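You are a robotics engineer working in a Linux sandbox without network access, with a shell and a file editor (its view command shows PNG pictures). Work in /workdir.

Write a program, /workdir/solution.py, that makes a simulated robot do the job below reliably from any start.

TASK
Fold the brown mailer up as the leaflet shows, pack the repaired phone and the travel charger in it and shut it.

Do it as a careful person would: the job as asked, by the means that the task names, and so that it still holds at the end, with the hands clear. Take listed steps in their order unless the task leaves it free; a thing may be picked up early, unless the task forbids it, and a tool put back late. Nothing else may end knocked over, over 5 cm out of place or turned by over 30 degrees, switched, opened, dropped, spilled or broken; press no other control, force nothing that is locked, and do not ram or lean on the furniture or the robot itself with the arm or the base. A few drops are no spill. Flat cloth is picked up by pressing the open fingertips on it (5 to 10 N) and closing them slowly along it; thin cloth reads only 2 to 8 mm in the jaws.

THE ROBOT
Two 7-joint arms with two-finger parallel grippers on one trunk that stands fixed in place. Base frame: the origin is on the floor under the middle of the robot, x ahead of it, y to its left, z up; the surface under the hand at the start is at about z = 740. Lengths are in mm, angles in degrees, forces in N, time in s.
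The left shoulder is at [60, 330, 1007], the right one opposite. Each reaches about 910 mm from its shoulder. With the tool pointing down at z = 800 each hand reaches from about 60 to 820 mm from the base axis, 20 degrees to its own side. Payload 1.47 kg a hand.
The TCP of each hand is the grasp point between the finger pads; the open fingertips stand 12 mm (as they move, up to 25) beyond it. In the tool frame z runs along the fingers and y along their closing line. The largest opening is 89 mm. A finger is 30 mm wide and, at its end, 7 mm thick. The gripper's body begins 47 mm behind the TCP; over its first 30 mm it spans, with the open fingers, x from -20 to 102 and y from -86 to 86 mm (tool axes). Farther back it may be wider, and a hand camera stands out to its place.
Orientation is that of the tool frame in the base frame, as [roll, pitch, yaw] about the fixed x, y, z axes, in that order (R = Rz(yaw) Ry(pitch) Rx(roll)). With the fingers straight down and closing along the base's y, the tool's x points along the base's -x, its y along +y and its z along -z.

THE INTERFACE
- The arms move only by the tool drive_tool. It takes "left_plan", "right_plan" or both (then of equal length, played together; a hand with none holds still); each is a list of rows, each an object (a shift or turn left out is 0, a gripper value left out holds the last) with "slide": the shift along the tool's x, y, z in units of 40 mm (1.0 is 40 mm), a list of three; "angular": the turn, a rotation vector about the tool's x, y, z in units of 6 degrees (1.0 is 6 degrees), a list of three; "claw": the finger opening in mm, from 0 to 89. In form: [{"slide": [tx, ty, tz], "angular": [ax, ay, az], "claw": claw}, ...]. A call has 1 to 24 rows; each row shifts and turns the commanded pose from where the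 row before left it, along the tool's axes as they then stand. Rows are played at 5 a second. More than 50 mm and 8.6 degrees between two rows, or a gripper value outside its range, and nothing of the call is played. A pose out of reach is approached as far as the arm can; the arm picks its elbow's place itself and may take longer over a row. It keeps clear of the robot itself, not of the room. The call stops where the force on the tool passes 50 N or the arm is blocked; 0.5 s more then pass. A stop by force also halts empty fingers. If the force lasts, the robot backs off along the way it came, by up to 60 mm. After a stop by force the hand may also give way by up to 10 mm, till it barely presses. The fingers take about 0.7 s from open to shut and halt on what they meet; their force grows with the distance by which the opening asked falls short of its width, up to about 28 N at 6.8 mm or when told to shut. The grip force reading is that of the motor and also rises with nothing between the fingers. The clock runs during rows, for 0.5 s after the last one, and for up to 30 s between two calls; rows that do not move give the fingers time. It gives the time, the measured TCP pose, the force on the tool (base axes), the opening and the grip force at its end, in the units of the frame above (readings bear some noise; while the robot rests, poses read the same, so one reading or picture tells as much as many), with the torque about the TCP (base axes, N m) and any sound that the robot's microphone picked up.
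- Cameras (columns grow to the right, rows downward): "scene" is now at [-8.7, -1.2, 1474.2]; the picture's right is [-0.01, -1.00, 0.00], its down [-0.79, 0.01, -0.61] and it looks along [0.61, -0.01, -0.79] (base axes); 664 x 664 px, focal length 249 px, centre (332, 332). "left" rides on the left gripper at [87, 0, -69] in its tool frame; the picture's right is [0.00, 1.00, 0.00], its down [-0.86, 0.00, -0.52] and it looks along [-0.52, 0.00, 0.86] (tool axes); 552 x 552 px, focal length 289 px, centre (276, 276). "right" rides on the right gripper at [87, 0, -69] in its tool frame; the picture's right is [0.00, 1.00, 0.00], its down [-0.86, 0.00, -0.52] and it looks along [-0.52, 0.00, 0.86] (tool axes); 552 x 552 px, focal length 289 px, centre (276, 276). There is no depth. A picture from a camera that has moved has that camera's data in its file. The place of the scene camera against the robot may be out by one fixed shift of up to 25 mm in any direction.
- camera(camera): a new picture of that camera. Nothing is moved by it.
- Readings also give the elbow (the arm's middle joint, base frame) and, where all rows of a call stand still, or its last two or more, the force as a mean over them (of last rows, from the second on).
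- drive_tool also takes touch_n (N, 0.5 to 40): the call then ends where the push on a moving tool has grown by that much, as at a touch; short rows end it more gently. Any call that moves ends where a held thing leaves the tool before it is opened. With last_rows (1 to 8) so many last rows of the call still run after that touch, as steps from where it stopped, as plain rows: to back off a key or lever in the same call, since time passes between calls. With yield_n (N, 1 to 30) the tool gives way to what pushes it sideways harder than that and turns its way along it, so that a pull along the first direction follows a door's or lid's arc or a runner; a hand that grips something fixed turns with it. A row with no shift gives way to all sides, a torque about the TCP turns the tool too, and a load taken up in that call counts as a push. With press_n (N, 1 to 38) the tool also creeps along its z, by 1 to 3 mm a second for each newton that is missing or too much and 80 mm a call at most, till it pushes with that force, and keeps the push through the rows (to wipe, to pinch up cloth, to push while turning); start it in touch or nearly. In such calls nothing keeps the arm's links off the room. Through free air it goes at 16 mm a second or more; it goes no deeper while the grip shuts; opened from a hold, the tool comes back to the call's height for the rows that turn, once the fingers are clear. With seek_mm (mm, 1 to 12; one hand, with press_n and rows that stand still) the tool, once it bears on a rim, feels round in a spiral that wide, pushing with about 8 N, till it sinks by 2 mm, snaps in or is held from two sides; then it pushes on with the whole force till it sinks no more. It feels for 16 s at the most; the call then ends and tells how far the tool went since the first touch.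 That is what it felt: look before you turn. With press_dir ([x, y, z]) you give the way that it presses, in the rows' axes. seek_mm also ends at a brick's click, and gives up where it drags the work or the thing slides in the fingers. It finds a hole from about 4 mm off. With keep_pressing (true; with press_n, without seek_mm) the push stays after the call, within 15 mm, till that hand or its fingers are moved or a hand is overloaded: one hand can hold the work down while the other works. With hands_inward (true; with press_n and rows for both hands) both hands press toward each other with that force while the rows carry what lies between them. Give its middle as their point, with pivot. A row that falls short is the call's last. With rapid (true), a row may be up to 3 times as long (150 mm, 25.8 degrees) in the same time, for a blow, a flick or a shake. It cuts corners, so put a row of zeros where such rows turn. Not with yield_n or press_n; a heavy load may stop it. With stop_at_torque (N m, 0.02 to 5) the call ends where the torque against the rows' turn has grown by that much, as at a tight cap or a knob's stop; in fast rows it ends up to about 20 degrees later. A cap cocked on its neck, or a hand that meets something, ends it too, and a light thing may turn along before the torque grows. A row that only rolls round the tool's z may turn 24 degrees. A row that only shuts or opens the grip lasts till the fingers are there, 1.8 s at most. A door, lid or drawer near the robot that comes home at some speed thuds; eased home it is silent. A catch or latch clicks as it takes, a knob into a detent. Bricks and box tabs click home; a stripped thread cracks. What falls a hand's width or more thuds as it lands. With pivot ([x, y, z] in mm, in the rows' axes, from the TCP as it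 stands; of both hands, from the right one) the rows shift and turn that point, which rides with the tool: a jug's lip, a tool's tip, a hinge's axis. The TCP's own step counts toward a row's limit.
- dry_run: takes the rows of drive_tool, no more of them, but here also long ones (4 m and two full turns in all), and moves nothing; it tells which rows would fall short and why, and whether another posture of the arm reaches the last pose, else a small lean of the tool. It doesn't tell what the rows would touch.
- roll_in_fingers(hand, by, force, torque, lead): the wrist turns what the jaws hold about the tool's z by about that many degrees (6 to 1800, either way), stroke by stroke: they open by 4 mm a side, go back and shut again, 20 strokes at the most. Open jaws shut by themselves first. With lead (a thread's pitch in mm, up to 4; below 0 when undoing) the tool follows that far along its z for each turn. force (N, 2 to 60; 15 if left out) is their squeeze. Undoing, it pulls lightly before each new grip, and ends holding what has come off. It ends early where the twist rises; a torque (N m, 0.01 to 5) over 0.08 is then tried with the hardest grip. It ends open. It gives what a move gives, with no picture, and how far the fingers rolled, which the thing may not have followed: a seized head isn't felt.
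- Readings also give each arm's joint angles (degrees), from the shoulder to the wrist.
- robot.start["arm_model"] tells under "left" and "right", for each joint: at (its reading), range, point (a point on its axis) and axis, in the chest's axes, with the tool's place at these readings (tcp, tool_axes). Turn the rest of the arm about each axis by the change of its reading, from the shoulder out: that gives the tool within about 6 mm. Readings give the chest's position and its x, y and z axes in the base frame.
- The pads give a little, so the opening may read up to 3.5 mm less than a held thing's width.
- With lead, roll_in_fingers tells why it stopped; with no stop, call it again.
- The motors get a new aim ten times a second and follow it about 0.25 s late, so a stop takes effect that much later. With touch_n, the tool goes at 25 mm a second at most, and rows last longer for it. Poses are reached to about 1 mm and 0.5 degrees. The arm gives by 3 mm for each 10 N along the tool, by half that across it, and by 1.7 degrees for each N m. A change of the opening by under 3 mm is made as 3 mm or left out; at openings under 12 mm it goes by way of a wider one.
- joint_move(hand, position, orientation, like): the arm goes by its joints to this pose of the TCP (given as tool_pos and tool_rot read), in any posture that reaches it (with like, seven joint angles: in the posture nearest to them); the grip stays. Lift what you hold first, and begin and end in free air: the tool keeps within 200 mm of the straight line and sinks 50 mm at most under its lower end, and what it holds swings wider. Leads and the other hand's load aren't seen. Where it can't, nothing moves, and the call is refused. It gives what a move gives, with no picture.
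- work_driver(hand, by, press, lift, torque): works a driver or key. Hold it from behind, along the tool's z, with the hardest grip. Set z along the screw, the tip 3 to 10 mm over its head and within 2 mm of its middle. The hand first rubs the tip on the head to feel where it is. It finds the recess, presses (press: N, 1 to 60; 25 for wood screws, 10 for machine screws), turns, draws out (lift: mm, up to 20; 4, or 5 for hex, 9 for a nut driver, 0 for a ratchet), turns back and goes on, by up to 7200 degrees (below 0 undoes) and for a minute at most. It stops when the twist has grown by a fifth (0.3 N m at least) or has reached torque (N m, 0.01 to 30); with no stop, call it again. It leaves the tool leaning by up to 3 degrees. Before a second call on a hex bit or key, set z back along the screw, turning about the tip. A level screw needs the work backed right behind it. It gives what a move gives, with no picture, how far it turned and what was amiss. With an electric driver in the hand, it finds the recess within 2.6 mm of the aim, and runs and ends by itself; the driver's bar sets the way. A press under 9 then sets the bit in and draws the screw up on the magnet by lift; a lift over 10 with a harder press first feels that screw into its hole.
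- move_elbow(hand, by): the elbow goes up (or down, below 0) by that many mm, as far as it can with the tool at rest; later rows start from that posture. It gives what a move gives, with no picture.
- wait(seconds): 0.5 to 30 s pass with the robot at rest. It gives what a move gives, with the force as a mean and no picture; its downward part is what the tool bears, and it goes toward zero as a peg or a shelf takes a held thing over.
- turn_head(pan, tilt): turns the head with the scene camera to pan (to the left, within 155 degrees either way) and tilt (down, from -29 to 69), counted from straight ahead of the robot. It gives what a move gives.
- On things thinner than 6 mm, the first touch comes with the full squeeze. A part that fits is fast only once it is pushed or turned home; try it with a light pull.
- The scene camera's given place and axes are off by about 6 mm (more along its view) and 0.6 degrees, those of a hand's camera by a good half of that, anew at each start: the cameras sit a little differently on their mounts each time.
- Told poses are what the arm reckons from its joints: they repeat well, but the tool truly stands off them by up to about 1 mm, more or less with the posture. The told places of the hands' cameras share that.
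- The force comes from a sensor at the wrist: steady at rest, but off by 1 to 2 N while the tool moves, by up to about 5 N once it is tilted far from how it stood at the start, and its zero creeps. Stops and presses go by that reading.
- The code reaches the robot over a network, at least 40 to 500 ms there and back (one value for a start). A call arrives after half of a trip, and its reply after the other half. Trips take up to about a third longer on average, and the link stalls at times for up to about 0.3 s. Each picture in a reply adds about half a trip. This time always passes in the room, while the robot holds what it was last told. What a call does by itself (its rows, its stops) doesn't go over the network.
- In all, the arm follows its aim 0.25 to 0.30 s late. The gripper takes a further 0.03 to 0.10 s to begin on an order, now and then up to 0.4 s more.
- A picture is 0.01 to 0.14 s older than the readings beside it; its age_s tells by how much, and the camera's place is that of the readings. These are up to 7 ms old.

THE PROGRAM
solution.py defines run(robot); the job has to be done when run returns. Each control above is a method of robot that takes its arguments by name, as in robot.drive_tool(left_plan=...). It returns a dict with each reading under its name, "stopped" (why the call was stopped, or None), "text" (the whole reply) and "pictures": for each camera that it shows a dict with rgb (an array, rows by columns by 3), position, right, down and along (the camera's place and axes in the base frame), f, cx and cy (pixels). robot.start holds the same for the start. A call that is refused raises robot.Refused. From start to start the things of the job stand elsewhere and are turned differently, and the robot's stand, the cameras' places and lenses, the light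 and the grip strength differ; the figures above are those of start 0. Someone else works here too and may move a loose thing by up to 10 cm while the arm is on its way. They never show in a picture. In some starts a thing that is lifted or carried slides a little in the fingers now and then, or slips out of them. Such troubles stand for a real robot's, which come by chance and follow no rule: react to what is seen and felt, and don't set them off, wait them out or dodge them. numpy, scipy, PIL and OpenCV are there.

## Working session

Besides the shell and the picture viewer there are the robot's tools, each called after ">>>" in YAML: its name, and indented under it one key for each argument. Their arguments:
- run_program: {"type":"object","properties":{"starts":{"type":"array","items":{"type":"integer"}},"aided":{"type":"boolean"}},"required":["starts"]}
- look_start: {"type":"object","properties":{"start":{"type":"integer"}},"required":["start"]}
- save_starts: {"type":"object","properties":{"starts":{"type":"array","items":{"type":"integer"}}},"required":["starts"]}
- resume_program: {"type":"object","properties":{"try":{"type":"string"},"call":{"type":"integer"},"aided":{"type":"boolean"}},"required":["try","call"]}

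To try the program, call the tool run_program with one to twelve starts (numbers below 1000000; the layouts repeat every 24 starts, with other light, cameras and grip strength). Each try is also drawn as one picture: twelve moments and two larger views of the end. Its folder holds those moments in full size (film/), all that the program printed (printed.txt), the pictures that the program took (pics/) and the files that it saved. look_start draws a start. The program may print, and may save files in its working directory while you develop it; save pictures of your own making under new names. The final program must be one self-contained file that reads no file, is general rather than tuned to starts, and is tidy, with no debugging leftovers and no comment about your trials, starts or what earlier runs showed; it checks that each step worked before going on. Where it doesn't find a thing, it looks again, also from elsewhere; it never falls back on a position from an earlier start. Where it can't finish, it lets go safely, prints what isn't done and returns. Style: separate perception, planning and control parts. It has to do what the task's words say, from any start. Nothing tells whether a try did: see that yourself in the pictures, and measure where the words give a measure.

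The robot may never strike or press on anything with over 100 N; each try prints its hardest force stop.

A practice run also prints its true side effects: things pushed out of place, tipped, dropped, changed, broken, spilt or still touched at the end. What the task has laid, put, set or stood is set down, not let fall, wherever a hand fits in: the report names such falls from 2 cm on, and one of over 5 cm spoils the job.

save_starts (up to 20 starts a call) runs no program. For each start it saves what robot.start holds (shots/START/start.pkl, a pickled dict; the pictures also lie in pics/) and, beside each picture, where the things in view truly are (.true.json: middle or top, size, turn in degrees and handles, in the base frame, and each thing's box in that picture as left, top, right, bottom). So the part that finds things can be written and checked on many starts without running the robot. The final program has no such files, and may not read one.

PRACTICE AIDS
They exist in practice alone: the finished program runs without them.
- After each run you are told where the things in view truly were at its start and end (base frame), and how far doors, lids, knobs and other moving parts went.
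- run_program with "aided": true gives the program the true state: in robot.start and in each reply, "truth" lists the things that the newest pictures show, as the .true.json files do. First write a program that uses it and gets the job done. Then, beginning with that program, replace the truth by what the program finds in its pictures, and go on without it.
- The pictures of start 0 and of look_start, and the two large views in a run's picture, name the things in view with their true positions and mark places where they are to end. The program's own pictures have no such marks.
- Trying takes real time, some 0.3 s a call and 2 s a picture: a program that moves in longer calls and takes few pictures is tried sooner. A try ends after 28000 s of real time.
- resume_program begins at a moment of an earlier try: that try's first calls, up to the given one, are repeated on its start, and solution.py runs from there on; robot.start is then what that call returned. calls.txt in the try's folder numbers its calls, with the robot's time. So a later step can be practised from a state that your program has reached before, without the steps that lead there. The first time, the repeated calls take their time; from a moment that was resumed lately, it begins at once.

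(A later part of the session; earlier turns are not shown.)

```bash
cd /workdir; cat src/p1_model.py src/p2_sight.py
```

```text
"""Folds the brown mailer as its leaflet shows, packs the phone and the charger, and shuts it.

Lengths are in mm, angles in degrees, forces in N. The mailer's frame has its origin on the bench
under the middle of the base, y toward the lid and x toward the right side wall.
"""
import re
from collections import namedtuple
from contextlib import contextmanager, suppress
from copy import copy
from functools import partial
from itertools import cycle, islice, permutations, product

import cv2
import numpy as np
from scipy.spatial.transform import Rotation


class Trouble(Exception):
    """Something did not go as planned; the step may be tried again."""


# ======================================================================== geometry

def vec(*values):
    return np.array(values, float)


def unit(v):
    return v / np.linalg.norm(v, axis=-1, keepdims=True)


def rot(axis, degrees):
    axis = np.eye(3)['xyz'.index(axis)] if isinstance(axis, str) else unit(vec(*axis))
    cross = np.array([[0, -axis[2], axis[1]], [axis[2], 0, -axis[0]], [-axis[1], axis[0], 0]])
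    angle = np.radians(degrees)
    return np.eye(3) + np.sin(angle) * cross + (1 - np.cos(angle)) * cross @ cross


def turn_between(a, b):
    """The rotation vector, in degrees about the axes a, that leads to the axes b."""
    return np.degrees(Rotation.from_matrix(a.T @ b).as_rotvec())


def heading(degrees):
    return rot('z', degrees)[:, 0]


def wrap(degrees, period=360):
    return (degrees + period / 2) % period - period / 2


def ramp(x, xs, ys):
    return float(np.interp(x, xs, ys))


def span(first, last, step):
    """Evenly spaced values from first to last, both included, at most step apart."""
    return np.linspace(first, last, int(np.ceil(abs(last - first) / step)) + 1)


def rectangle(x0, x1, y0, y1):
    return [(x0, y0), (x1, y0), (x1, y1), (x0, y1)]


def within(points, outline, margin=0):
    """Which points lie in a convex outline, or less than the margin outside it."""
    corners = np.array(outline, float)
    sides = unit(np.roll(corners, -1, 0) - corners)
    offsets = points[..., None, :2] - corners
    left = sides[:, 0] * offsets[..., 1] - sides[:, 1] * offsets[..., 0]
    return (left >= -margin).all(-1) | (left <= margin).all(-1)


BENCH = 740.0
UP = vec(0, 0, 1)


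class Frame:
    """A place (x, y, yaw) on the bench. A flipped frame mirrors x, so that one plan serves both hands."""

    def __init__(self, place, flipped=False):
        sign = -1 if flipped else 1
        self.origin = vec(place[0], place[1], BENCH)
        self.axes = rot('z', place[2]) @ np.diag([sign, 1, 1])
        self.jaws = np.diag([1, sign, 1])

    def point_out(self, point):
        return self.origin + point @ self.axes.T

    def point_in(self, point):
        return (point - self.origin) @ self.axes

    def pose_out(self, point, axes):
        return self.point_out(point), self.axes @ axes @ self.jaws

    def pose_in(self, point, axes):
        return self.point_in(point), self.axes.T @ axes @ self.jaws


WORLD = Frame((0, 0, 0))


# ======================================================================== models

CARD = 2.7
SIDES = {'right': 1, 'left': -1}
Panel = namedtuple('Panel', 'parent hinge axis outline')


def mailer_panels():
    """The panels of the flat blank, each with the crease that joins it to its parent."""
    panels = {
        'base': Panel(None, None, None, rectangle(-98.3, 98.3, -56.5, 56.5)),
        'front': Panel('base', (0, -56.5), (-1, 0), rectangle(-95, 95, -117, -56.5)),
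        'back': Panel('base', (0, 56.5), (1, 0), rectangle(-95, 95, 56.5, 117.4)),
        'lid': Panel('back', (0, 117.4), (1, 0), rectangle(-87, 87, 117.4, 227.2)),
        'tuck': Panel('lid', (0, 227.2), (1, 0), [(-82, 227.2), (82, 227.2), (82, 263), (75, 277), (60, 282),
                                                  (-60, 282), (-75, 277), (-82, 263)]),
    }
    ear = [(95, 59.5), (147, 59.5), (147, 99.5), (124, 113.4), (95, 114.8)]
    for side, sign in SIDES.items():
        for name, parent, outline in (
                ('front ear', 'front', [(x, -y) for x, y in ear]),
                ('back ear', 'back', ear),
                ('outer', 'base', rectangle(98.3, 159.3, -58, 58)),
                ('top', f'{side} outer', rectangle(159.3, 166.1, -54, 54)),
                ('inner', f'{side} top', [(166.1, -54), (226.8, -51.3), (226.8, 51.3), (166.1, 54)]),
                ('wing', 'lid', [(87, 120), (105, 126), (126, 144), (138.5, 168), (138.5, 202.5), (87, 220)])):
            outline = [(sign * x, y) for x, y in outline]
            panels[f'{side} {name}'] = Panel(parent, (outline[0][0], 0), (0, -sign), outline)
    return panels


PANELS = mailer_panels()


def panel_poses(folds):
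    """Each panel's middle plane in the mailer's frame, for the given fold angles."""
    poses = {'base': (np.eye(3), UP * CARD / 2)}
    for name, panel in PANELS.items():
        if panel.parent:
            axes, origin = poses[panel.parent]
            turn, hinge = rot((*panel.axis, 0), folds.get(name, 0)), vec(*panel.hinge, 0)
            poses[name] = axes @ turn, origin + axes @ (hinge - turn @ hinge)
    return poses


# The mailer's state: its place (x, y, yaw) and the angles of its folds.
Mailer = namedtuple('Mailer', 'place folds')

# A thing to pack: its size, the axis by which it is held in the mailer, and its seat (x, y, yaw) there.
Thing = namedtuple('Thing', 'name size held_across seat')
PHONE = Thing('phone', (49, 114, 16), 0, (-22.5, -1, 90))
CHARGER = Thing('charger', (38, 52, 20), 1, (59, -1, 0))
STICKER = rectangle(-15.2, 15.2, 17.4, 34.2)

WIDE = 89


def finger_reach(width):
    """How far the fingertips stand beyond the TCP; they swing on 55 mm links."""
    return np.sqrt(55 ** 2 - (width / 2 - 9) ** 2) - 29.7


def shut_fingers():
    """Points on the surface of the shut fingers, from the middle of their tips, in tool axes."""
    profile = [(0, 0), (6.5, 0), (7, -11), (13, -11), (13, -43)]
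    rim = np.vstack([np.linspace(a, b, 14) for a, b in zip(profile, profile[1:])])
    return np.array([(x, sign * y, z) for x in span(-15, 15, 4) for sign in (1, -1) for y, z in rim])


SHUT_FINGERS = shut_fingers()


def damped_step(jacobian, error):
    step = jacobian.T @ np.linalg.solve(jacobian @ jacobian.T + 0.002 * np.eye(len(error)), error)
    return np.degrees(step) / max(1, 2 * np.abs(step).max())


class Arm:
    """The kinematics of one arm, from the robot's own description of it."""

    def __init__(self, start, name):
        model, chest = start['arm_model'][name], np.array(start['chest position'])
        self.outward = -SIDES[name]
        self.home = np.array(model['at'])
        self.low, self.high = np.array(model['range']).T
        self.points, self.axes = np.array(model['point']) + chest, unit(np.array(model['axis']))
        self.tool = np.array(model['tcp']) + chest, np.array(model['tool_axes']).T
        self.shoulder = self.points[0]

    def forward(self, joints):
        """The TCP, the tool's axes, and each joint's point and axis."""
        turn, shift, points, axes = np.eye(3), np.zeros(3), [], []
        for point, axis, angle in zip(self.points, self.axes, joints - self.home):
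            points.append(turn @ point + shift)
            axes.append(turn @ axis)
            step = rot(axis, angle)
            shift, turn = shift + turn @ (point - step @ point), turn @ step
        return turn @ self.tool[0] + shift, turn @ self.tool[1], np.array(points), np.array(axes)

    def solve(self, pose, joints, swing):
        """Joints near the given ones for a pose, with the elbow swung outward by that angle; or None."""
        for _ in range(40):
            tcp, tool_axes, points, axes = self.forward(joints)
            line = points[5] - points[0]
            normal = rot(line, -self.outward * swing) @ unit(np.cross(line, UP))
            error = np.r_[(pose[0] - tcp) / 200, Rotation.from_matrix(pose[1] @ tool_axes.T).as_rotvec(),
                          (points[0] - points[3]) @ normal / 300]
            if np.linalg.norm(error) < 5e-3:
                return joints
            elbow = np.r_[np.cross(axes[:3], points[3] - points[:3]) @ normal / 300, np.zeros(4)]
            jacobian = np.r_[np.cross(axes, tcp - points).T / 200, axes.T, [elbow]]
            joints = joints + damped_step(jacobian, error)
        return None

    def follow(self, poses, swing):
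        """The joints for each of the poses in turn, or None if one is out of reach."""
        point, axes = poses[0]
        wrist = point - 200 * axes[:, 2] - self.shoulder
        twist = 75 * np.sign(swing)
        joints = vec(-self.outward * np.degrees(np.arctan2(wrist[1], wrist[0])) - twist, 6 + swing, twist,
                     132, -swing, 57, 0)
        _, now, _, joint_axes = self.forward(joints)
        joints[6] = (np.degrees(np.arctan2(axes[:, 0] @ now[:, 1], axes[:, 0] @ now[:, 0]))
                     * np.sign(joint_axes[6] @ now[:, 2]))
        path = []
        for pose in poses:
            joints = self.solve(pose, joints, swing)
            if joints is None:
                return None
            path.append(joints)
        path = np.array(path)
        return path - 360 * np.round((path.max(0) + path.min(0) - self.low - self.high) / 720)

    def passage(self, joints, goal):
        """Postures between two, such that the tool neither sinks, tilts nor swings sideways on the way."""
        count = int(np.abs((goal - joints) / (30, 30, 30, 30, 40, 40, 80)).max()) + 1
        stops, weights = np.linspace(joints, goal, count + 1), vec(0.0001, 0.005, 0.005, 1, 1, 1)
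        ends = [np.r_[tcp, axes[:, 2]] for tcp, axes, _, _ in map(self.forward, (joints, goal))]
        line = np.linspace(*ends, count + 1)
        for _, i in product(range(10), range(1, count)):
            stops[i] = (stops[i - 1] + stops[i + 1]) / 2
            for _ in range(2):
                tcp, tool_axes, points, axes = self.forward(stops[i])
                jacobian = np.c_[np.cross(axes, tcp - points), np.cross(axes, tool_axes[:, 2])] * weights
                step = damped_step(jacobian.T, (line[i] - np.r_[tcp, tool_axes[:, 2]]) * weights)
                stops[i] = np.clip(stops[i] + step, self.low + 4, self.high - 4)
        return stops[1:-1]

    def postures(self, poses, swings):
        """(cost, first joints) for the postures that follow all the poses, the most comfortable first."""
        found = []
        for swing in swings:
            path = self.follow(poses, swing)
            margin = -1 if path is None else np.minimum(path - self.low, self.high - path).min()
            if margin > 0:
                cost = 4 * max(0, 32 - margin) + 0.4 * abs(swing - 20) + 2 * max(0, 26 - path[:, 5].min())
                found.append((cost, path[0]))
        return sorted(found, key=lambda posture: posture[0])


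# ======================================================================== perception
# Things are found by fitting their edges to the pictures. Colours are logarithms of lightness and warmth.

LIGHTNESS, WARMTH = 0, 1
FOLDS = [name for name, panel in PANELS.items() if panel.parent]

# Sample points on edges, each with the edge's direction and the outward normals of the two faces that meet there.
Edges = namedtuple('Edges', 'points directions faces sides')

# Points on an outline with their normals, and the steps of colour between that gap inside and outside of it.
Template = namedtuple('Template', 'points normals gap steps')


def sample(image, pixels):
    if not pixels.size:
        return np.zeros((*pixels.shape[:-1], image.shape[-1]))
    flat = pixels.reshape(-1, pixels.shape[-2], 2).astype(np.float32)
    values = cv2.remap(image, flat, None, cv2.INTER_LINEAR, borderMode=cv2.BORDER_REPLICATE)
    return values.reshape(*pixels.shape[:-1], -1)


def hand_spheres(tcp, axes, width, own):
    """Middles and radii of balls that cover a hand; its own camera sees the fingers only."""
    balls = [(x, sign * (width / 2 + 6 + bulge), z, 9 + bulge) for sign in (1, -1) for x in (-8, 8)
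             for z, bulge in ((finger_reach(width) - 5, 0), (0, 0), (-12, 2), (-26, 6))]
    if not own:
        balls += [(0, sign * width / 2, -50, 30) for sign in (1, -1)] + [(87, 0, -72, 27), (60, 0, -105, 24)]
        balls += [(0, 0, z, 48) for z in span(-85, -260, 25)]
    balls = np.array(balls)
    return np.c_[tcp + balls[:, :3] @ axes.T, balls[:, 3]]


class View:
    """A picture, with the place of its camera and those of the hands at that time."""

    def __init__(self, camera, picture, hands):
        self.camera = camera
        self.eye = np.array(picture['position'], float)
        self.axes = np.array([picture[axis] for axis in ('right', 'down', 'along')], float).T
        self.focal, self.centre = picture['f'], vec(picture['cx'], picture['cy']) - 0.5
        self.balls = np.vstack([hand_spheres(*hand, own=name == camera) for name, hand in hands.items()])
        colour = np.log(np.asarray(picture['rgb'], np.float32) + 12)
        self.image = np.dstack([colour.mean(-1), colour[..., 0] - colour[..., 2]])
        smooth = cv2.GaussianBlur(self.image, (0, 0), 0.6)
        self.slopes = np.dstack([cv2.Sobel(smooth, -1, 1, 0), cv2.Sobel(smooth, -1, 0, 1)]) / 8

    def corrected(self, error):
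        """The view with its camera shifted and turned, both in its own axes."""
        view = copy(self)
        view.eye = self.eye + self.axes @ error[:3]
        view.axes = self.axes @ Rotation.from_rotvec(np.radians(error[3:])).as_matrix()
        return view

    def project(self, points):
        local = (points - self.eye) @ self.axes
        return self.centre + self.focal * local[..., :2] / np.maximum(local[..., 2:], 1)

    def colours(self, points):
        return sample(self.image, self.project(points))

    def shows(self, points):
        """Which points lie in the picture and behind no hand."""
        pixels, rays = self.project(points), points - self.eye
        inside = (np.abs(pixels - self.centre) < self.centre * (0.97, 0.9)).all(-1)
        balls, length = self.balls[:, :3] - self.eye, np.linalg.norm(rays, axis=-1, keepdims=True)
        along = np.clip(rays / length @ balls.T, 0, length)
        miss = (balls ** 2).sum(-1) - 2 * along * (rays / length @ balls.T) + along ** 2
        return inside & (miss > self.balls[:, 3] ** 2).all(-1)

    def trace(self, edges):
        """For each edge point its pixel, the normal there, and how many pixels a millimetre of the edge spans."""
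        pixels = self.project(edges.points)
        step = self.project(edges.points + edges.directions) - pixels
        length = np.linalg.norm(step, axis=-1) + 1e-9
        return pixels, step[:, ::-1] * (1, -1) / length[:, None], length

    def across(self, pixels, normals):
        """How steeply the colours change at pixels, along their normals."""
        slopes = sample(self.slopes, pixels)
        return slopes[..., :2] * normals[..., :1] + slopes[..., 2:] * normals[..., 1:]
< truncated lines 343-433 >
..., hanging, state_of(mailer)
        half, height = np.array(thing.size) / 2 - 0.5 * self.dark, thing.size[2]
        points, directions, sides = rim_of(rectangle(-half[0], half[0], -half[1], half[1]), 2, trim=7)
        ups = np.tile(UP, (len(points), 1))
        parts = [(points + ups * 1.5, directions, -ups, sides), (points + ups * (height - 1), directions, ups, sides)]
        if self.dark:
            points, directions, sides = rim_of(STICKER, 1, trim=2)
            parts.append((points + UP * height, -directions, np.tile(UP, (len(points), 1)), 0 * sides))
        self.own_edges = Edges(*map(np.vstack, zip(*parts)))

    def edges(self, state):
        frame = Frame(state)
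        points, *others = (part @ frame.axes.T for part in self.own_edges)
        return Edges(frame.origin + points + UP * state[3], *others)

    def visible(self, state, edges, eye):
        top, near = edges.faces[:, 2] > 0, (edges.sides * (eye - edges.points)).sum(1) > 0
        shown = top != near if self.dark else top | (near & self.hanging)
        return shown & ~hidden_by_mailer(self.mailer, eye, edges.points)

    def contrast(self, across):
        return 0.5 * np.maximum(-across[..., LIGHTNESS], 0) if self.dark else np.linalg.norm(across, axis=-1)


def seen_edges(view, shape, state):
    edges = shape.edges(state)
    chosen = np.flatnonzero(shape.visible(state, edges, view.eye))
    chosen = chosen[view.shows(edges.points[chosen])]
    return chosen, Edges(*(part[chosen] for part in edges))


def support(view, shape, state, slack):
    """The trace of a shape's edges in a view, and for each point of it how much of an edge the picture shows."""
    pixels, normals, length = view.trace(seen_edges(view, shape, state)[1])
    contrast = shape.contrast(view.profiles(pixels, normals, span(-slack, slack, 1)))
    return pixels, normals, length, edginess(contrast.max(1))


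def clarity(views, shape, state, slack=0):
    """The part of a shape's edges that the pictures bear out."""
    _, _, length, shown = map(np.concatenate, zip(*(support(view, shape, state, slack) for view in views)))
    return length @ shown / (length.sum() + 10)


def merit(views, state, slack=0):
    """How much speaks for a state of the mailer. Edges that fall on one another in a picture count once."""
    total = 0
    for view in views:
        pixels, normals, length, shown = support(view, MailerShape(), state, slack)
        x, y = (pixels - pixels[:, None]).transpose(2, 0, 1)
        across, along = x * normals[:, :1] + y * normals[:, 1:], x * normals[:, 1:] - y * normals[:, :1]
        overlap = (np.exp(-0.5 * across ** 2) * (np.abs(along) < 2.5 * length[:, None])).sum(1)
        total += length / overlap @ (shown - 0.4)
    return total


def fit(views, shape, state, spread, errors=None, scales=(3, 2, 2, 1.4, 1.4, 1, 1, 1)):
    """Draws a shape's edges onto the nearest ones in the pictures, as far as the spread of its state allows.

    With errors (camera: spread), the corrections of those cameras are fitted too and follow the state.
    """
    errors, count = errors or {}, len(state)
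    start = np.r_[state, np.zeros(6 * len(errors))]
    values, spread = start.copy(), np.concatenate([spread, *errors.values()])

    def corrected(view, values):
        if view.camera not in errors:
            return view
        return view.corrected(values[count + 6 * list(errors).index(view.camera):][:6])

    for scale in scales:
        nudged = values + 0.01 * np.eye(len(values))
        points = [shape.edges(other[:count]).points for other in nudged[:count]]
        points += [shape.edges(values[:count]).points] * (len(values) - count)
        matrix, gradient = np.diag(spread ** -2.0), (start - values) / spread ** 2
        for view in views:
            chosen, edges = seen_edges(corrected(view, values), shape, values[:count])
            if not len(chosen):
                continue
            pixels, normals, length = corrected(view, values).trace(edges)
            slopes = np.array([((corrected(view, other).project(moved[chosen]) - pixels) * normals).sum(1) / 0.01
                               for other, moved in zip(nudged, points)])
            offsets = span(-3 * scale, 3 * scale, 0.34)
            contrast = shape.contrast(view.profiles(pixels, normals, offsets))
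            peak = (contrast[:, 1:-1] > contrast[:, :-2]) & (contrast[:, 1:-1] >= contrast[:, 2:])
            pull = peak * edginess(contrast[:, 1:-1]) * np.exp(-0.5 * (offsets[1:-1] / scale) ** 2)
            weight = np.minimum(length, 1) * pull.sum(1) / (pull.sum(1) + 0.25) / (3 * scale) ** 2
            matrix += (slopes * weight) @ slopes.T
            gradient += slopes @ (weight * (pull @ offsets[1:-1]) / (pull.sum(1) + 1e-9))
        values = values + 1.3 * np.linalg.solve(matrix, gradient)
    return values


def slide(views, shape, state, reach, turn):
    """The best place for a rigid shape within a reach and a turn of its present one."""
    offsets = np.stack(np.meshgrid(*[span(-reach, reach, 2 + reach / 60)] * 2, [0]), -1).reshape(-1, 1, 3)
    origin, best = vec(*state[:2], 0), (-np.inf, state)
    seen = [Edges(*(part[::1 + reach // 60] for part in seen_edges(view, shape, state)[1])) for view in views]
    for yaw in span(-turn, turn, 1.5 + turn / 30):
        scores = 0
        for view, edges in zip(views, seen):
            spin = rot('z', yaw).T
            edges = edges._replace(points=origin + (edges.points - origin) @ spin, directions=edges.directions @ spin)
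            _, normals, length = view.trace(edges)
            across = view.across(view.project(edges.points + offsets), normals)
            scores = scores + edginess(shape.contrast(across)) @ length
        if scores.max() > best[0]:
            best = scores.max(), np.r_[state[:3] + offsets[scores.argmax(), 0] + (0, 0, yaw), state[3:]]
    return best[1]


def swing(views, state, name):
    """The state with one fold at the angle that fits best."""
    options = np.tile(state, (90, 1))
    options[:, 3 + FOLDS.index(name)] = np.linspace(*((-65, 98) if name == 'lid' else (-4, 125)), 90)
    return max(options, key=lambda option: merit(views, option, slack=1))


def bench_grid(xs, ys, height):
    return np.stack(np.broadcast_arrays(xs[:, None], ys, BENCH + height), -1)


def spot(view, template, height, region, step, yaws):
    """Where in a region an outline at that height best shows its step of colour: (score up to 1, place)."""
    pad = int(np.linalg.norm(template.points, axis=1).max() / step) + 2
    xs, ys = (np.arange(low - pad * step, high + pad * step, step) for low, high in region)
    grid = bench_grid(xs, ys, height)
    shown = view.shows(grid[::2, ::2]).repeat(2, 0).repeat(2, 1)[:len(xs), :len(ys)]
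    steps = []
    for angle in np.arange(0, 360, 15):
        across = heading(angle) * template.gap
        change = cv2.GaussianBlur(view.colours(grid - across) - view.colours(grid + across), (0, 0), 2.5 / step)
        steps.append(np.tanh(1.5 * np.min([change[..., k] / size for k, size in template.steps.items()], 0)) * shown)
    best = -1, None
    for yaw in yaws:
        points, normals = template.points @ rot('z', yaw).T, template.normals @ rot('z', yaw).T
        kinds = np.round(np.degrees(np.arctan2(normals[:, 1], normals[:, 0])) / 15).astype(int) % len(steps)
        scores = sum(steps[kind][i:i + len(xs) - 2 * pad, j:j + len(ys) - 2 * pad]
                     for kind, (i, j) in zip(kinds, pad + np.round(points[:, :2] / step).astype(int))) / len(points)
        i, j = np.unravel_index(scores.argmax(), scores.shape)
        if scores[i, j] > best[0]:
            best = scores[i, j], vec(xs[i + pad], ys[j + pad], yaw)
    return float(best[0]), best[1]


def blank_template():
    points, _, normals = np.concatenate([rim_of(panel.outline, 12) for panel in PANELS.values()], 1)
    outer = ~on_blank(points + 7 * normals)
    return Template(points[outer] - MIDDLE, normals[outer], 6, {LIGHTNESS: -0.16, WARMTH: 0.12})


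def block_template(thing):
    """The charger is pale; the phone is dark, with a pale sticker on its screen."""
    half = np.array(thing.size) / 2
    points, _, normals = rim_of(rectangle(-half[0], half[0], -half[1], half[1]), 7, trim=4)
    if thing is CHARGER:
        return Template(points, normals, 5, {LIGHTNESS: 0.12, WARMTH: -0.1})
    sticker, _, outward = rim_of(STICKER * vec(0.85, 1), 3, trim=2)
    return Template(np.r_[points + 4 * normals, sticker], np.r_[normals, -outward], 7, {LIGHTNESS: -0.8})


WORK_AREA = (250, 860), (-480, 520)
CAMERA_SPREAD = {'scene': vec(15, 15, 15, 0.6, 0.6, 0.6), 'left': vec(3, 3, 5, 0.4, 0.4, 0.4),
                 'right': vec(3, 3, 5, 0.4, 0.4, 0.4)}
FLAT = np.zeros(len(FOLDS))
RIGID = np.r_[10, 10, 4, FLAT + 0.01]
SAG = np.r_[10, 10, 4, [{'front': 8, 'back': 8, 'lid': 6}.get(name, 3) for name in FOLDS]]


def state_of(mailer):
    return np.r_[mailer.place, [mailer.folds.get(name, 0) for name in FOLDS]]


class Sight:
    """Finds things in views, with what has been learnt about the errors of the cameras."""

    def __init__(self):
        self.errors = {camera: np.zeros(6) for camera in CAMERA_SPREAD}

    def corrected(self, view):
        return view.corrected(self.errors[view.camera])

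    def find_blank(self, view):
        view = self.corrected(view)
        score, place = spot(view, blank_template(), CARD, WORK_AREA, 4, np.arange(-180, 180, 2.5))
        if score < 0.25:
            raise Trouble('the flat mailer is not to be seen')
        return Mailer(fit([view], MailerShape(), np.r_[place_around(place[:2], place[2]), FLAT], RIGID)[:3], {})

    def calibrate(self, overview, close_views, blank):
        """Learns the cameras' errors from views of the flat blank, and gives the blank's true place."""
        shape = MailerShape()
        state = slide([self.corrected(view) for view in close_views], shape, state_of(blank), 45, 3)
        shift = np.r_[state[:2] - blank.place[:2], 0] @ overview.axes
        errors = {**self.errors, 'scene': self.errors['scene'] + np.r_[shift, 0, 0, 0]}
        views = [view.corrected(errors[view.camera]) for view in (overview, *close_views)]
        values = fit(views, shape, state, RIGID, CAMERA_SPREAD, (5, 4, 3, 3, 2, 2, 2, 1.4, 1.4, 1.4, 1, 1, 1, 1))
        state, changes = values[:len(state)], dict(zip(CAMERA_SPREAD, values[len(state):].reshape(-1, 6)))
        if min(clarity([view.corrected(changes[view.camera])], shape, state) for view in views) < 0.35:
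            raise Trouble('the views of the flat mailer do not agree')
        self.errors = {camera: errors[camera] + changes[camera] for camera in errors}
        return Mailer(state[:3], {})

    def follow_mailer(self, views, mailer, expected):
        """The mailer near its last state, or farther off if two views show it.

        The expected folds may lie at any angle, and likely at that one.
        """
        views, shape = [self.corrected(view) for view in views], MailerShape()
        guesses = [mailer._replace(folds={**mailer.folds, **expected})] + [mailer] * bool(expected)
        for reach, turn in ((16, 4), (70, 26), (160, 40))[:1 + len(views)]:
            states = []
            for guess in guesses:
                state = slide(views, shape, state_of(guess), reach, turn)
                states.append(fit(views, shape, state, SAG))
                if expected:
                    state[:3] = states[-1][:3]
                    for name in expected:
                        state = swing(views, state, name)
                    states.append(fit(views, shape, state, SAG))
            merits = [merit(views, state) for state in states]
            merits[0] *= 1.05
            state = states[np.argmax(merits)]
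            if clarity(views, shape, state) > 0.55:
                return Mailer(state[:3], {**mailer.folds, **{name: state[3 + FOLDS.index(name)] for name in expected}})
        raise Trouble('the mailer is not to be seen as it was expected')

    def find_thing(self, view, thing, mailer, near=None):
        """The place of a thing on the bench or in the mailer. Near a known place less evidence will do."""
        views, shape, template = [self.corrected(view)], BlockShape(thing, mailer), block_template(thing)
        region = WORK_AREA if near is None else near[:2, None] + (-130, 130)
        height = thing.size[2] * (0.5 if shape.dark else 1)
        score, place = spot(views[0], template, height, region, 3, np.arange(0, 360, 7.5))
        guesses = [(place, 0.45)] * (score > (0.7 if shape.dark else 0.82))
        if near is not None:
            in_shadow = template._replace(steps={WARMTH: -0.1})
            tint, _ = spot(views[0], in_shadow, height, near[:2, None] + (-6, 6), 3, near[2:])
            guesses.append((near, 0.55 if shape.dark or tint > 0.88 else 0.71))
        for guess, needed in guesses:
            state = slide(views, shape, np.r_[guess, CARD * in_tray(mailer, guess)], 8, 9)
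            state = fit(views, shape, state, vec(5, 5, 5, 0.01))
            if clarity(views, shape, state) > needed:
                yaw = state[2] if near is None else near[2] + wrap(state[2] - near[2], 360 if shape.dark else 180)
                return vec(*state[:2], yaw)
        raise Trouble(f'the {thing.name} is not to be seen')

    def held_thing(self, view, thing, mailer, place, height):
        """Where a thing that should hang at a place and height really is; that place if the view does not tell."""
        views, shape = [self.corrected(view)], BlockShape(thing, mailer, hanging=True)
        along, reach = heading(place[2] + 90 - 90 * thing.held_across), thing.size[1 - thing.held_across] / 3
        best = 0.6, place
        for sag in (0, 3, 6):
            guesses = [np.r_[place + along * shift, height - sag] for shift in span(-reach, reach, 2)]
            state = max(guesses, key=lambda guess: clarity(views, shape, guess, slack=3))
            state = fit(views, shape, state, vec(4, 4, 2, 1), scales=(4, 3, 2, 2, 1.4, 1))
            best = max(best, (clarity(views, shape, state) - 0.02 * sag, state[:3]), key=lambda option: option[0])
        return best[1]

    def bench_edge(self, view):
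        """How far ahead the bench begins: its top is bright against the dark below it."""
        xs, ys = np.arange(190, 420, 2.0), np.arange(-400, 450, 5.0)
        lightness = self.corrected(view).colours(bench_grid(xs, ys, 0))[..., LIGHTNESS]
        return xs[2 + np.clip(lightness[4:] - lightness[:-4], -0.8, 0.8).mean(1).argmax()]

    def clutter(self, view):
        """Points of the bench's plane at which something shows a sharp edge, as shadows do not."""
        view, grid = self.corrected(view), bench_grid(np.arange(200, 860, 3.0), np.arange(-540, 540, 3.0), 0)
        slopes = sample(view.slopes, view.project(grid))[..., LIGHTNESS::2]
        sharp = cv2.blur((np.linalg.norm(slopes, axis=-1) > 0.1).astype(np.float32), (3, 3)) > 0.3
        return grid[::2, ::2][sharp[::2, ::2], :2]
```

```bash
cd /workdir; cat src/p3_plan.py
```

```text
# ======================================================================== planning
# Plans for the mailer are for the right hand, in the mailer's frame; the left hand takes them mirrored.

class Aim(namedtuple('Aim', 'point axes width pad', defaults=(0, 0))):
    """A pose of the hand, given by its fingertips: their middle (pad 0) or the edge of one pad (1 or -1)."""

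    def moved(self, x=0, y=0, z=0):
        return self._replace(point=self.point + vec(x, y, z))

    def drawn_back(self, distance):
        return self._replace(point=self.point - self.axes[:, 2] * distance)

    def opened(self, width):
        """The same pose of the TCP with another opening."""
        shift = fingertip(width, self.pad) - fingertip(self.width, self.pad)
        return self._replace(point=self.point + self.axes @ shift, width=width)

    def turned(self, turn, pivot):
        return self._replace(point=pivot + turn @ (self.point - pivot), axes=turn @ self.axes)

    def aside(self, y=-10, z=160):
        """The same attitude at the place beside the mailer where the arm is free to change its posture."""
        return self._replace(point=vec(260, y, z))


def fingertip(width, pad):
    return vec(0, pad * width / 2, finger_reach(width))


def tool(toward, lean, camera):
    """Axes of a hand that leans from upright toward an azimuth, with its camera on the given side."""
    z = -rot(heading(toward + 90), lean) @ UP
    camera = vec(*camera)
    x = unit(camera - z * (camera @ z))
    return np.stack([x, np.cross(z, x), z], 1)


OUTWARD, INWARD, FORWARD, REARWARD = (1, 0, 0), (-1, 0, 0), (0, -1, 0), (0, 1, 0)


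def arc(hinge, radius, angle, outward):
    return vec(*hinge) + radius * (np.cos(np.radians(angle)) * vec(*outward) + np.sin(np.radians(angle)) * UP)


def against(folds, name, spot, axes, gap=0):
    """The aim at which the shut fingers just touch a panel's outer face, near a spot of the flat blank."""
    panel_axes, origin = panel_poses(folds)[name]
    point = origin + panel_axes @ vec(*spot, 0)
    fingers = (point + SHUT_FINGERS @ axes.T - origin) @ panel_axes
    depth = fingers[within(fingers, PANELS[name].outline), 2].max()
    return Aim(point - panel_axes[:, 2] * (depth + CARD / 2 + gap), axes)


WALLS_UP = {'front': 84, 'back': 84}
TRAY = {'front': 89, 'back': 89}
REST = Aim(vec(390, -90, 220), tool(0, 0, REARWARD), WIDE)
LOOK_LOW = Aim(vec(120, -40, 190), tool(0, 15, FORWARD), WIDE)
LOOK_HIGH = Aim(vec(130, -10, 270), tool(0, 15, FORWARD), WIDE)
LOOK_WIDE = Aim(vec(200, -95, 300), tool(0, 25, FORWARD), WIDE)
LOOK_SIDE = Aim(vec(200, -50, 130), tool(0, 55, FORWARD), WIDE)
CALIBRATION = [Aim(vec(110, -50, 210), tool(0, 15, FORWARD), WIDE),
               Aim(vec(40, 20, 200), tool(0, 0, OUTWARD), WIDE),
               Aim(vec(60, 110, 200), tool(0, 10, heading(60)), WIDE)]
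HOLD_BACK = Aim(vec(20, 90, CARD), tool(90, 24, REARWARD), WIDE)
HOLD_FRONT_OF_BASE = Aim(vec(20, -22, CARD), tool(-90, 15, FORWARD), WIDE)
HOLD_BACK_OF_BASE = Aim(vec(50, 12, CARD), tool(0, 0, FORWARD), WIDE)
HOLD_FLAP = Aim(vec(195, 0, CARD), tool(0, 20, OUTWARD), WIDE)
HOLD_BASE = Aim(vec(40, -3, CARD), tool(0, 20, OUTWARD))
HOLD_RIM = Aim(vec(88.5, -5, 70), tool(0, 85, FORWARD))
PINCH_FRONT = Aim(vec(40, -56.5, 28), tool(0, 15, OUTWARD))
PINCH_SIDE = Aim(vec(95, -10, 25), tool(0, 0, FORWARD))


def front_edge(x):
    """One open finger just outside the flat front wall's edge."""
    return Aim(vec(x, -117, 0), tool(-90, 6, OUTWARD), 50, 1)


def under_lid(angle):
    """Raising the back wall from under the far end of the lid."""
    return Aim(arc((63, 56.5, CARD / 2), 188, angle, REARWARD),
               tool(4, ramp(angle, (5, 140), (60, 45)), (0, ramp(angle, (5, 50), (-0.3, 0)), 1)))


def on_front(angle):
    axes = rot('x', ramp(angle, (35, 70, 110), (12, 10, 0))) @ tool(0, 5, heading(8))
    return against({'front': angle}, 'front', (66, -105), axes)


def on_ear(wall, angle, gap=0):
    if wall == 'back':
        axes = tool(ramp(angle, (30, 130), (0, -20)), ramp(angle, (60, 140), (48, 35)),
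                    (ramp(angle, (30, 130), (0.15, -0.15)), -1, 0))
    else:
        axes = tool(0, 30, (0.15, -1, 0))
    name = f'right {wall} ear'
    return against({**WALLS_UP, name: angle}, name, (133, 82 if wall == 'back' else -82), axes, gap)


BACK_CREASE = vec(70, 56.5, CARD / 2)


def on_lid_corner(back, lid):
    """Holding the lid's lower corner from the side, for these angles of the back wall and the lid."""
    return Aim(arc(BACK_CREASE, 82, back, REARWARD), rot('x', back + lid - 90) @ tool(0, 86, UP))


def under_flap(angle):
    axes = tool(0, ramp(angle, (20, 90), (48, 28)), FORWARD) @ rot('z', ramp(angle, (30, 80), (25, 0)))
    spot = ramp(angle, (25, 90), (208, 202)), ramp(angle, (15, 80), (-30, -10))
    return against({'right outer': angle, 'right top': ramp(angle, (20, 90), (4, 10))}, 'right inner', spot, axes)


def rolling():
    """The inner finger takes the flap over and down into the tray, while the outer one backs the wall."""
    return [Aim(vec(x, -10, z), tool(0, lean, FORWARD), width, 1) for x, z, lean, width in (
        (88, 98, 26, 0), (76, 91, 24, 20), (66, 80, 22, 42), (62, 71, 20, 48), (61, 63, 18, 48), (60, 52, 10, 47),
        (60, 40, 3, 46), (61, 30, 0, 44))]


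def rolling_again():
    """The outer finger pushes up a wall that has sprung open, while the inner one passes over its bent flap."""
    return [Aim(vec(x, -10, z), tool(0, lean, FORWARD), width, -1) for x, z, lean, width in (
        (210, 90, 48, 80), (185, 15, 48, 80), (152, 18, 48, 80), (141, 30, 48, 80), (128, 43, 44, 72),
        (112, 50, 32, 58))] + rolling()[3:]


def squeezing():
    """The fingers close on the rolled wall, down by its tabs."""
    return [Aim(vec(x, -10, z), tool(0, 0, FORWARD), width, 1) for x, z, width in (
        (66, 20, 36), (72, 12, 29), (77, 10, 24), (81, 10, 20), (85, 11, 16), (89, 12, 12), (91.5, 13, 8))]


def rolled(side):
    """The folds of a side once its tabs have clicked home."""
    return {f'{side} {name}': angle
            for name, angle in (('front ear', 90), ('back ear', 90), ('outer', 90), ('top', 80), ('inner', 99))}


def sprung(side):
    """The folds of a side that was rolled in and let go before its tabs clicked."""
    return {f'{side} outer': 45, f'{side} top': 45, f'{side} inner': 72}


def on_wing(angle, gap=0):
    lid = ramp(angle, (0, 15, 70, 110, 150), (3, 9, 5, 1, -3))
    axes = tool(ramp(angle, (0, 150), (10, -10)), 70, FORWARD)
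    return against({**TRAY, 'lid': lid, 'right wing': angle}, 'right wing', (128, 178), axes, gap)


LID_CREASE = vec(0, 57, 62.2)
LID_LENGTH = 109.8


def on_tuck(lid, tuck):
    """Holding the tuck flap by its faces; both angles are from upright, toward the front."""
    crease = LID_CREASE + rot('x', lid) @ UP * LID_LENGTH
    return Aim(crease + rot('x', tuck) @ vec(10, 0, 24), rot('x', tuck) @ tool(0, 12, INWARD))


def nudging():
    """The fingertips nudge the side wall to a known place, so that they can bear on its rim and miss the wing."""
    return [HOLD_RIM._replace(point=vec(x, -5, z)) for x, z in (
        (112, 110), (112, 54), (104, 54), (100, 54), *[(96.2, 54)] * 3, (102, 54), (102, 80))]


def shutting(lid):
    """The rear finger brings the lid down, while the front one bends the tuck flap in behind the front wall."""
    along = ramp(lid, (-45, 0, 32, 42, 54), (92, 88, 95, 95, 74))
    lean = ramp(lid, (-45, 0, 32, 42, 54, 70, 90), (-15, -8, -4, 0, 12, 24, 20))
    axes = rot('x', lean) @ tool(0, 0, INWARD)
    end = LID_CREASE + rot('x', lid) @ vec(10, CARD / 2, LID_LENGTH)
    down = axes[:, 2] if lid < lean else -rot('x', lid) @ UP
    return Aim(end + down * (LID_LENGTH - along), axes, ramp(lid, (33, 42, 71, 77), (WIDE, 38, 38, 66)), 1)


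# Plans for moving things about are in the base frame, with heights counted from the bench.

STATION = vec(450, 0, -90)
TURNING_SPOT = vec(25, 110)
MIDDLE = vec(0, 45, 0)
DRAG_SPOTS = (((190, 0), (-190, 0)), ((0, 205), (0, -88)), ((135, 0), (-190, 0)), ((190, 0), (-135, 0)))


def station_behind(edge):
    """Where the mailer is folded: between the arms, with room for a finger between it and the bench's edge."""
    return vec(np.clip(edge + 155, STATION[0], STATION[0] + 24), *STATION[1:])


def calibration_place(place):
    """A place near the blank, as near as both hands reach, for the views that calibrate the cameras."""
    return place_around(np.clip(middle_of(place), (440, -200), (530, 200)), STATION[2])


def middle_of(place):
    return Frame(place).point_out(MIDDLE)[:2]


def place_around(middle, yaw):
    return vec(*(middle - (rot('z', yaw) @ MIDDLE)[:2]), yaw)


def between(place, goal, part):
    return place_around(middle_of(place) + (middle_of(goal) - middle_of(place)) * part,
                        place[2] + (goal[2] - place[2]) * part)


def next_place(place, station):
    """Where the blank goes next on its way to the station; a large turn is made where there is room for it."""
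    turn = wrap(station[2] - place[2])
    spot, near = (station[:2] + TURNING_SPOT, 60) if abs(turn) > 30 else (middle_of(station), 150)
    return place_around(spot, place[2] + turn * (np.linalg.norm(middle_of(place) - spot) < near))


def dragging(place, goal, spot):
    """A fingertip presses on a spot of the blank and goes further than it, since the card lags behind."""
    return [Aim(Frame(between(place, goal, part)).point_out(vec(*spot, CARD - BENCH)), tool(0, 0, (1, 0, 0)))
            for part in np.linspace(-0.14, 1.14, 17)]


def drag_ways(place, station):
    """The aims of each hand for the next stroke: one hand slides the blank, and it takes both to turn it."""
    goal = next_place(place, station)
    if goal[2] == place[2]:
        return {'left' if place[1] > 0 else 'right': dragging(place, goal, (0, 0))}
    for turn in range(66, 0, -6):
        end = place_around(middle_of(goal), place[2] + np.clip(goal[2] - place[2], -turn, turn))
        for pair in DRAG_SPOTS:
            for right, left in permutations([dragging(place, end, spot) for spot in pair]):
                if all(b.point[1] - a.point[1] > 160 and min(a.point[0], b.point[0]) > station[0] - 135
                       for a, b in zip(right, left)):
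                    return {'right': right, 'left': left}
    return {'right': dragging(place, place + vec(60, 0, 0), (0, 0))}


def route_cover(place, station):
    """Points that the blank passes over on its way to the station."""
    rim = np.vstack([np.linspace(a, b, 4) for panel in PANELS.values()
                     for a, b in zip(panel.outline, np.roll(panel.outline, -1, 0))])
    rim, places = np.c_[rim, np.zeros(len(rim))], [place]
    for _ in range(3):
        places += [between(places[-1], next_place(places[-1], station), part) for part in np.linspace(0, 1, 16)]
    return np.vstack([Frame(place).point_out(rim)[:, :2] for place in places])


def distances_to(thing, place, points):
    """How far points lie outside a thing's outline."""
    offsets = np.abs((points - place[:2]) @ rot('z', place[2])[:2, :2]) - np.array(thing.size[:2]) / 2
    return np.linalg.norm(np.maximum(offsets, 0), axis=-1)


def outline_of(thing, place):
    half = np.array(thing.size[:2]) / 2
    grid = np.stack(np.meshgrid(span(-half[0], half[0], 8), span(-half[1], half[1], 8)), -1).reshape(-1, 2)
    return place[:2] + grid @ rot('z', place[2])[:2, :2].T


def parking_spots(thing, place, taken, arm, reach):
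    """Places for a thing that lie clear of the taken points and within that reach, the nearest first."""
    spots = [vec(x, arm.outward * y, yaw)
             for x in span(340, 775, 15) for y in span(0, 390, 15) for yaw in (place[2], 90)]
    spots = [spot for spot in spots if 330 < np.linalg.norm(spot[:2] - arm.shoulder[:2]) < reach]
    spots.sort(key=lambda spot: np.linalg.norm(spot[:2] - place[:2]) + abs(spot[1])
               + 0.5 * abs(wrap(spot[2] - place[2], 180)))
    return (spot for spot in spots if distances_to(thing, spot, taken).min() > 38)


def seat_in(mailer, thing, side):
    """Where a thing belongs in the mailer, with the charger toward that side."""
    x, y, yaw = thing.seat
    return vec(*Frame(mailer.place).point_out(vec(x * side, y, 0))[:2], mailer.place[2] + yaw)


def in_tray(mailer, place):
    return within(Frame(mailer.place).point_in(vec(*place[:2], BENCH)), PANELS['base'].outline)


def grasps(thing, place, lean, packing):
    """Ways to take a thing from above; for packing it is held high, and across the mailer."""
    for across in (thing.held_across,) if packing or thing.size[1] > WIDE - 20 else (0, 1):
        for camera in place[2] + 90 * across + vec(90, 270):
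            height = (8 if packing else 4) + 15 * abs(np.sin(np.radians(lean)))
            yield Aim(vec(*place[:2], height), tool(camera, lean, heading(camera)), thing.size[across])


def carried(aim, place, goal):
    """The aim that goes with a held thing from one place to another."""
    return aim.turned(rot('z', goal[2] - place[2]), vec(*place[:2], 0)).moved(*(goal[:2] - place[:2]))


LOW, OVER_THE_RIM, BESIDE = 30, 80, 240


def carry_way(place, goal, mailer=None):
    """Places and heights that end above the goal. Into the mailer they lead round the lid and over a side wall."""
    def straight(first, last, height):
        return [(first + (last - first) * part, height) for part in (0, 0.33, 0.67, 1)]

    if not mailer or in_tray(mailer, place):
        return straight(place, goal, OVER_THE_RIM if mailer else LOW)
    frame = Frame(mailer.place)
    x, y, _ = frame.point_in(vec(*place[:2], BENCH))
    clear = vec(*frame.point_out(vec(np.sign(x) * max(abs(x), BESIDE), y, 0))[:2], place[2])
    beside = vec(*frame.point_out(vec(np.sign(x) * BESIDE, -5, 0))[:2], goal[2])
    return [(place, LOW), *straight(clear, beside, LOW), (beside, OVER_THE_RIM), (goal, OVER_THE_RIM)]


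def room_for(aim, obstacles):
    """How far the hand at an aim stays from the nearest of the points, and how far ahead it reaches."""
    tcp = WORLD.point_out(aim.point - aim.axes @ fingertip(aim.width, aim.pad))
    balls = hand_spheres(tcp, aim.axes, aim.width, own=False)
    gaps = np.linalg.norm(obstacles[:, None] - balls[:, :3], axis=-1) - balls[:, 3]
    return gaps.min(initial=100), (balls[:, 0] + balls[:, 3]).max()
```

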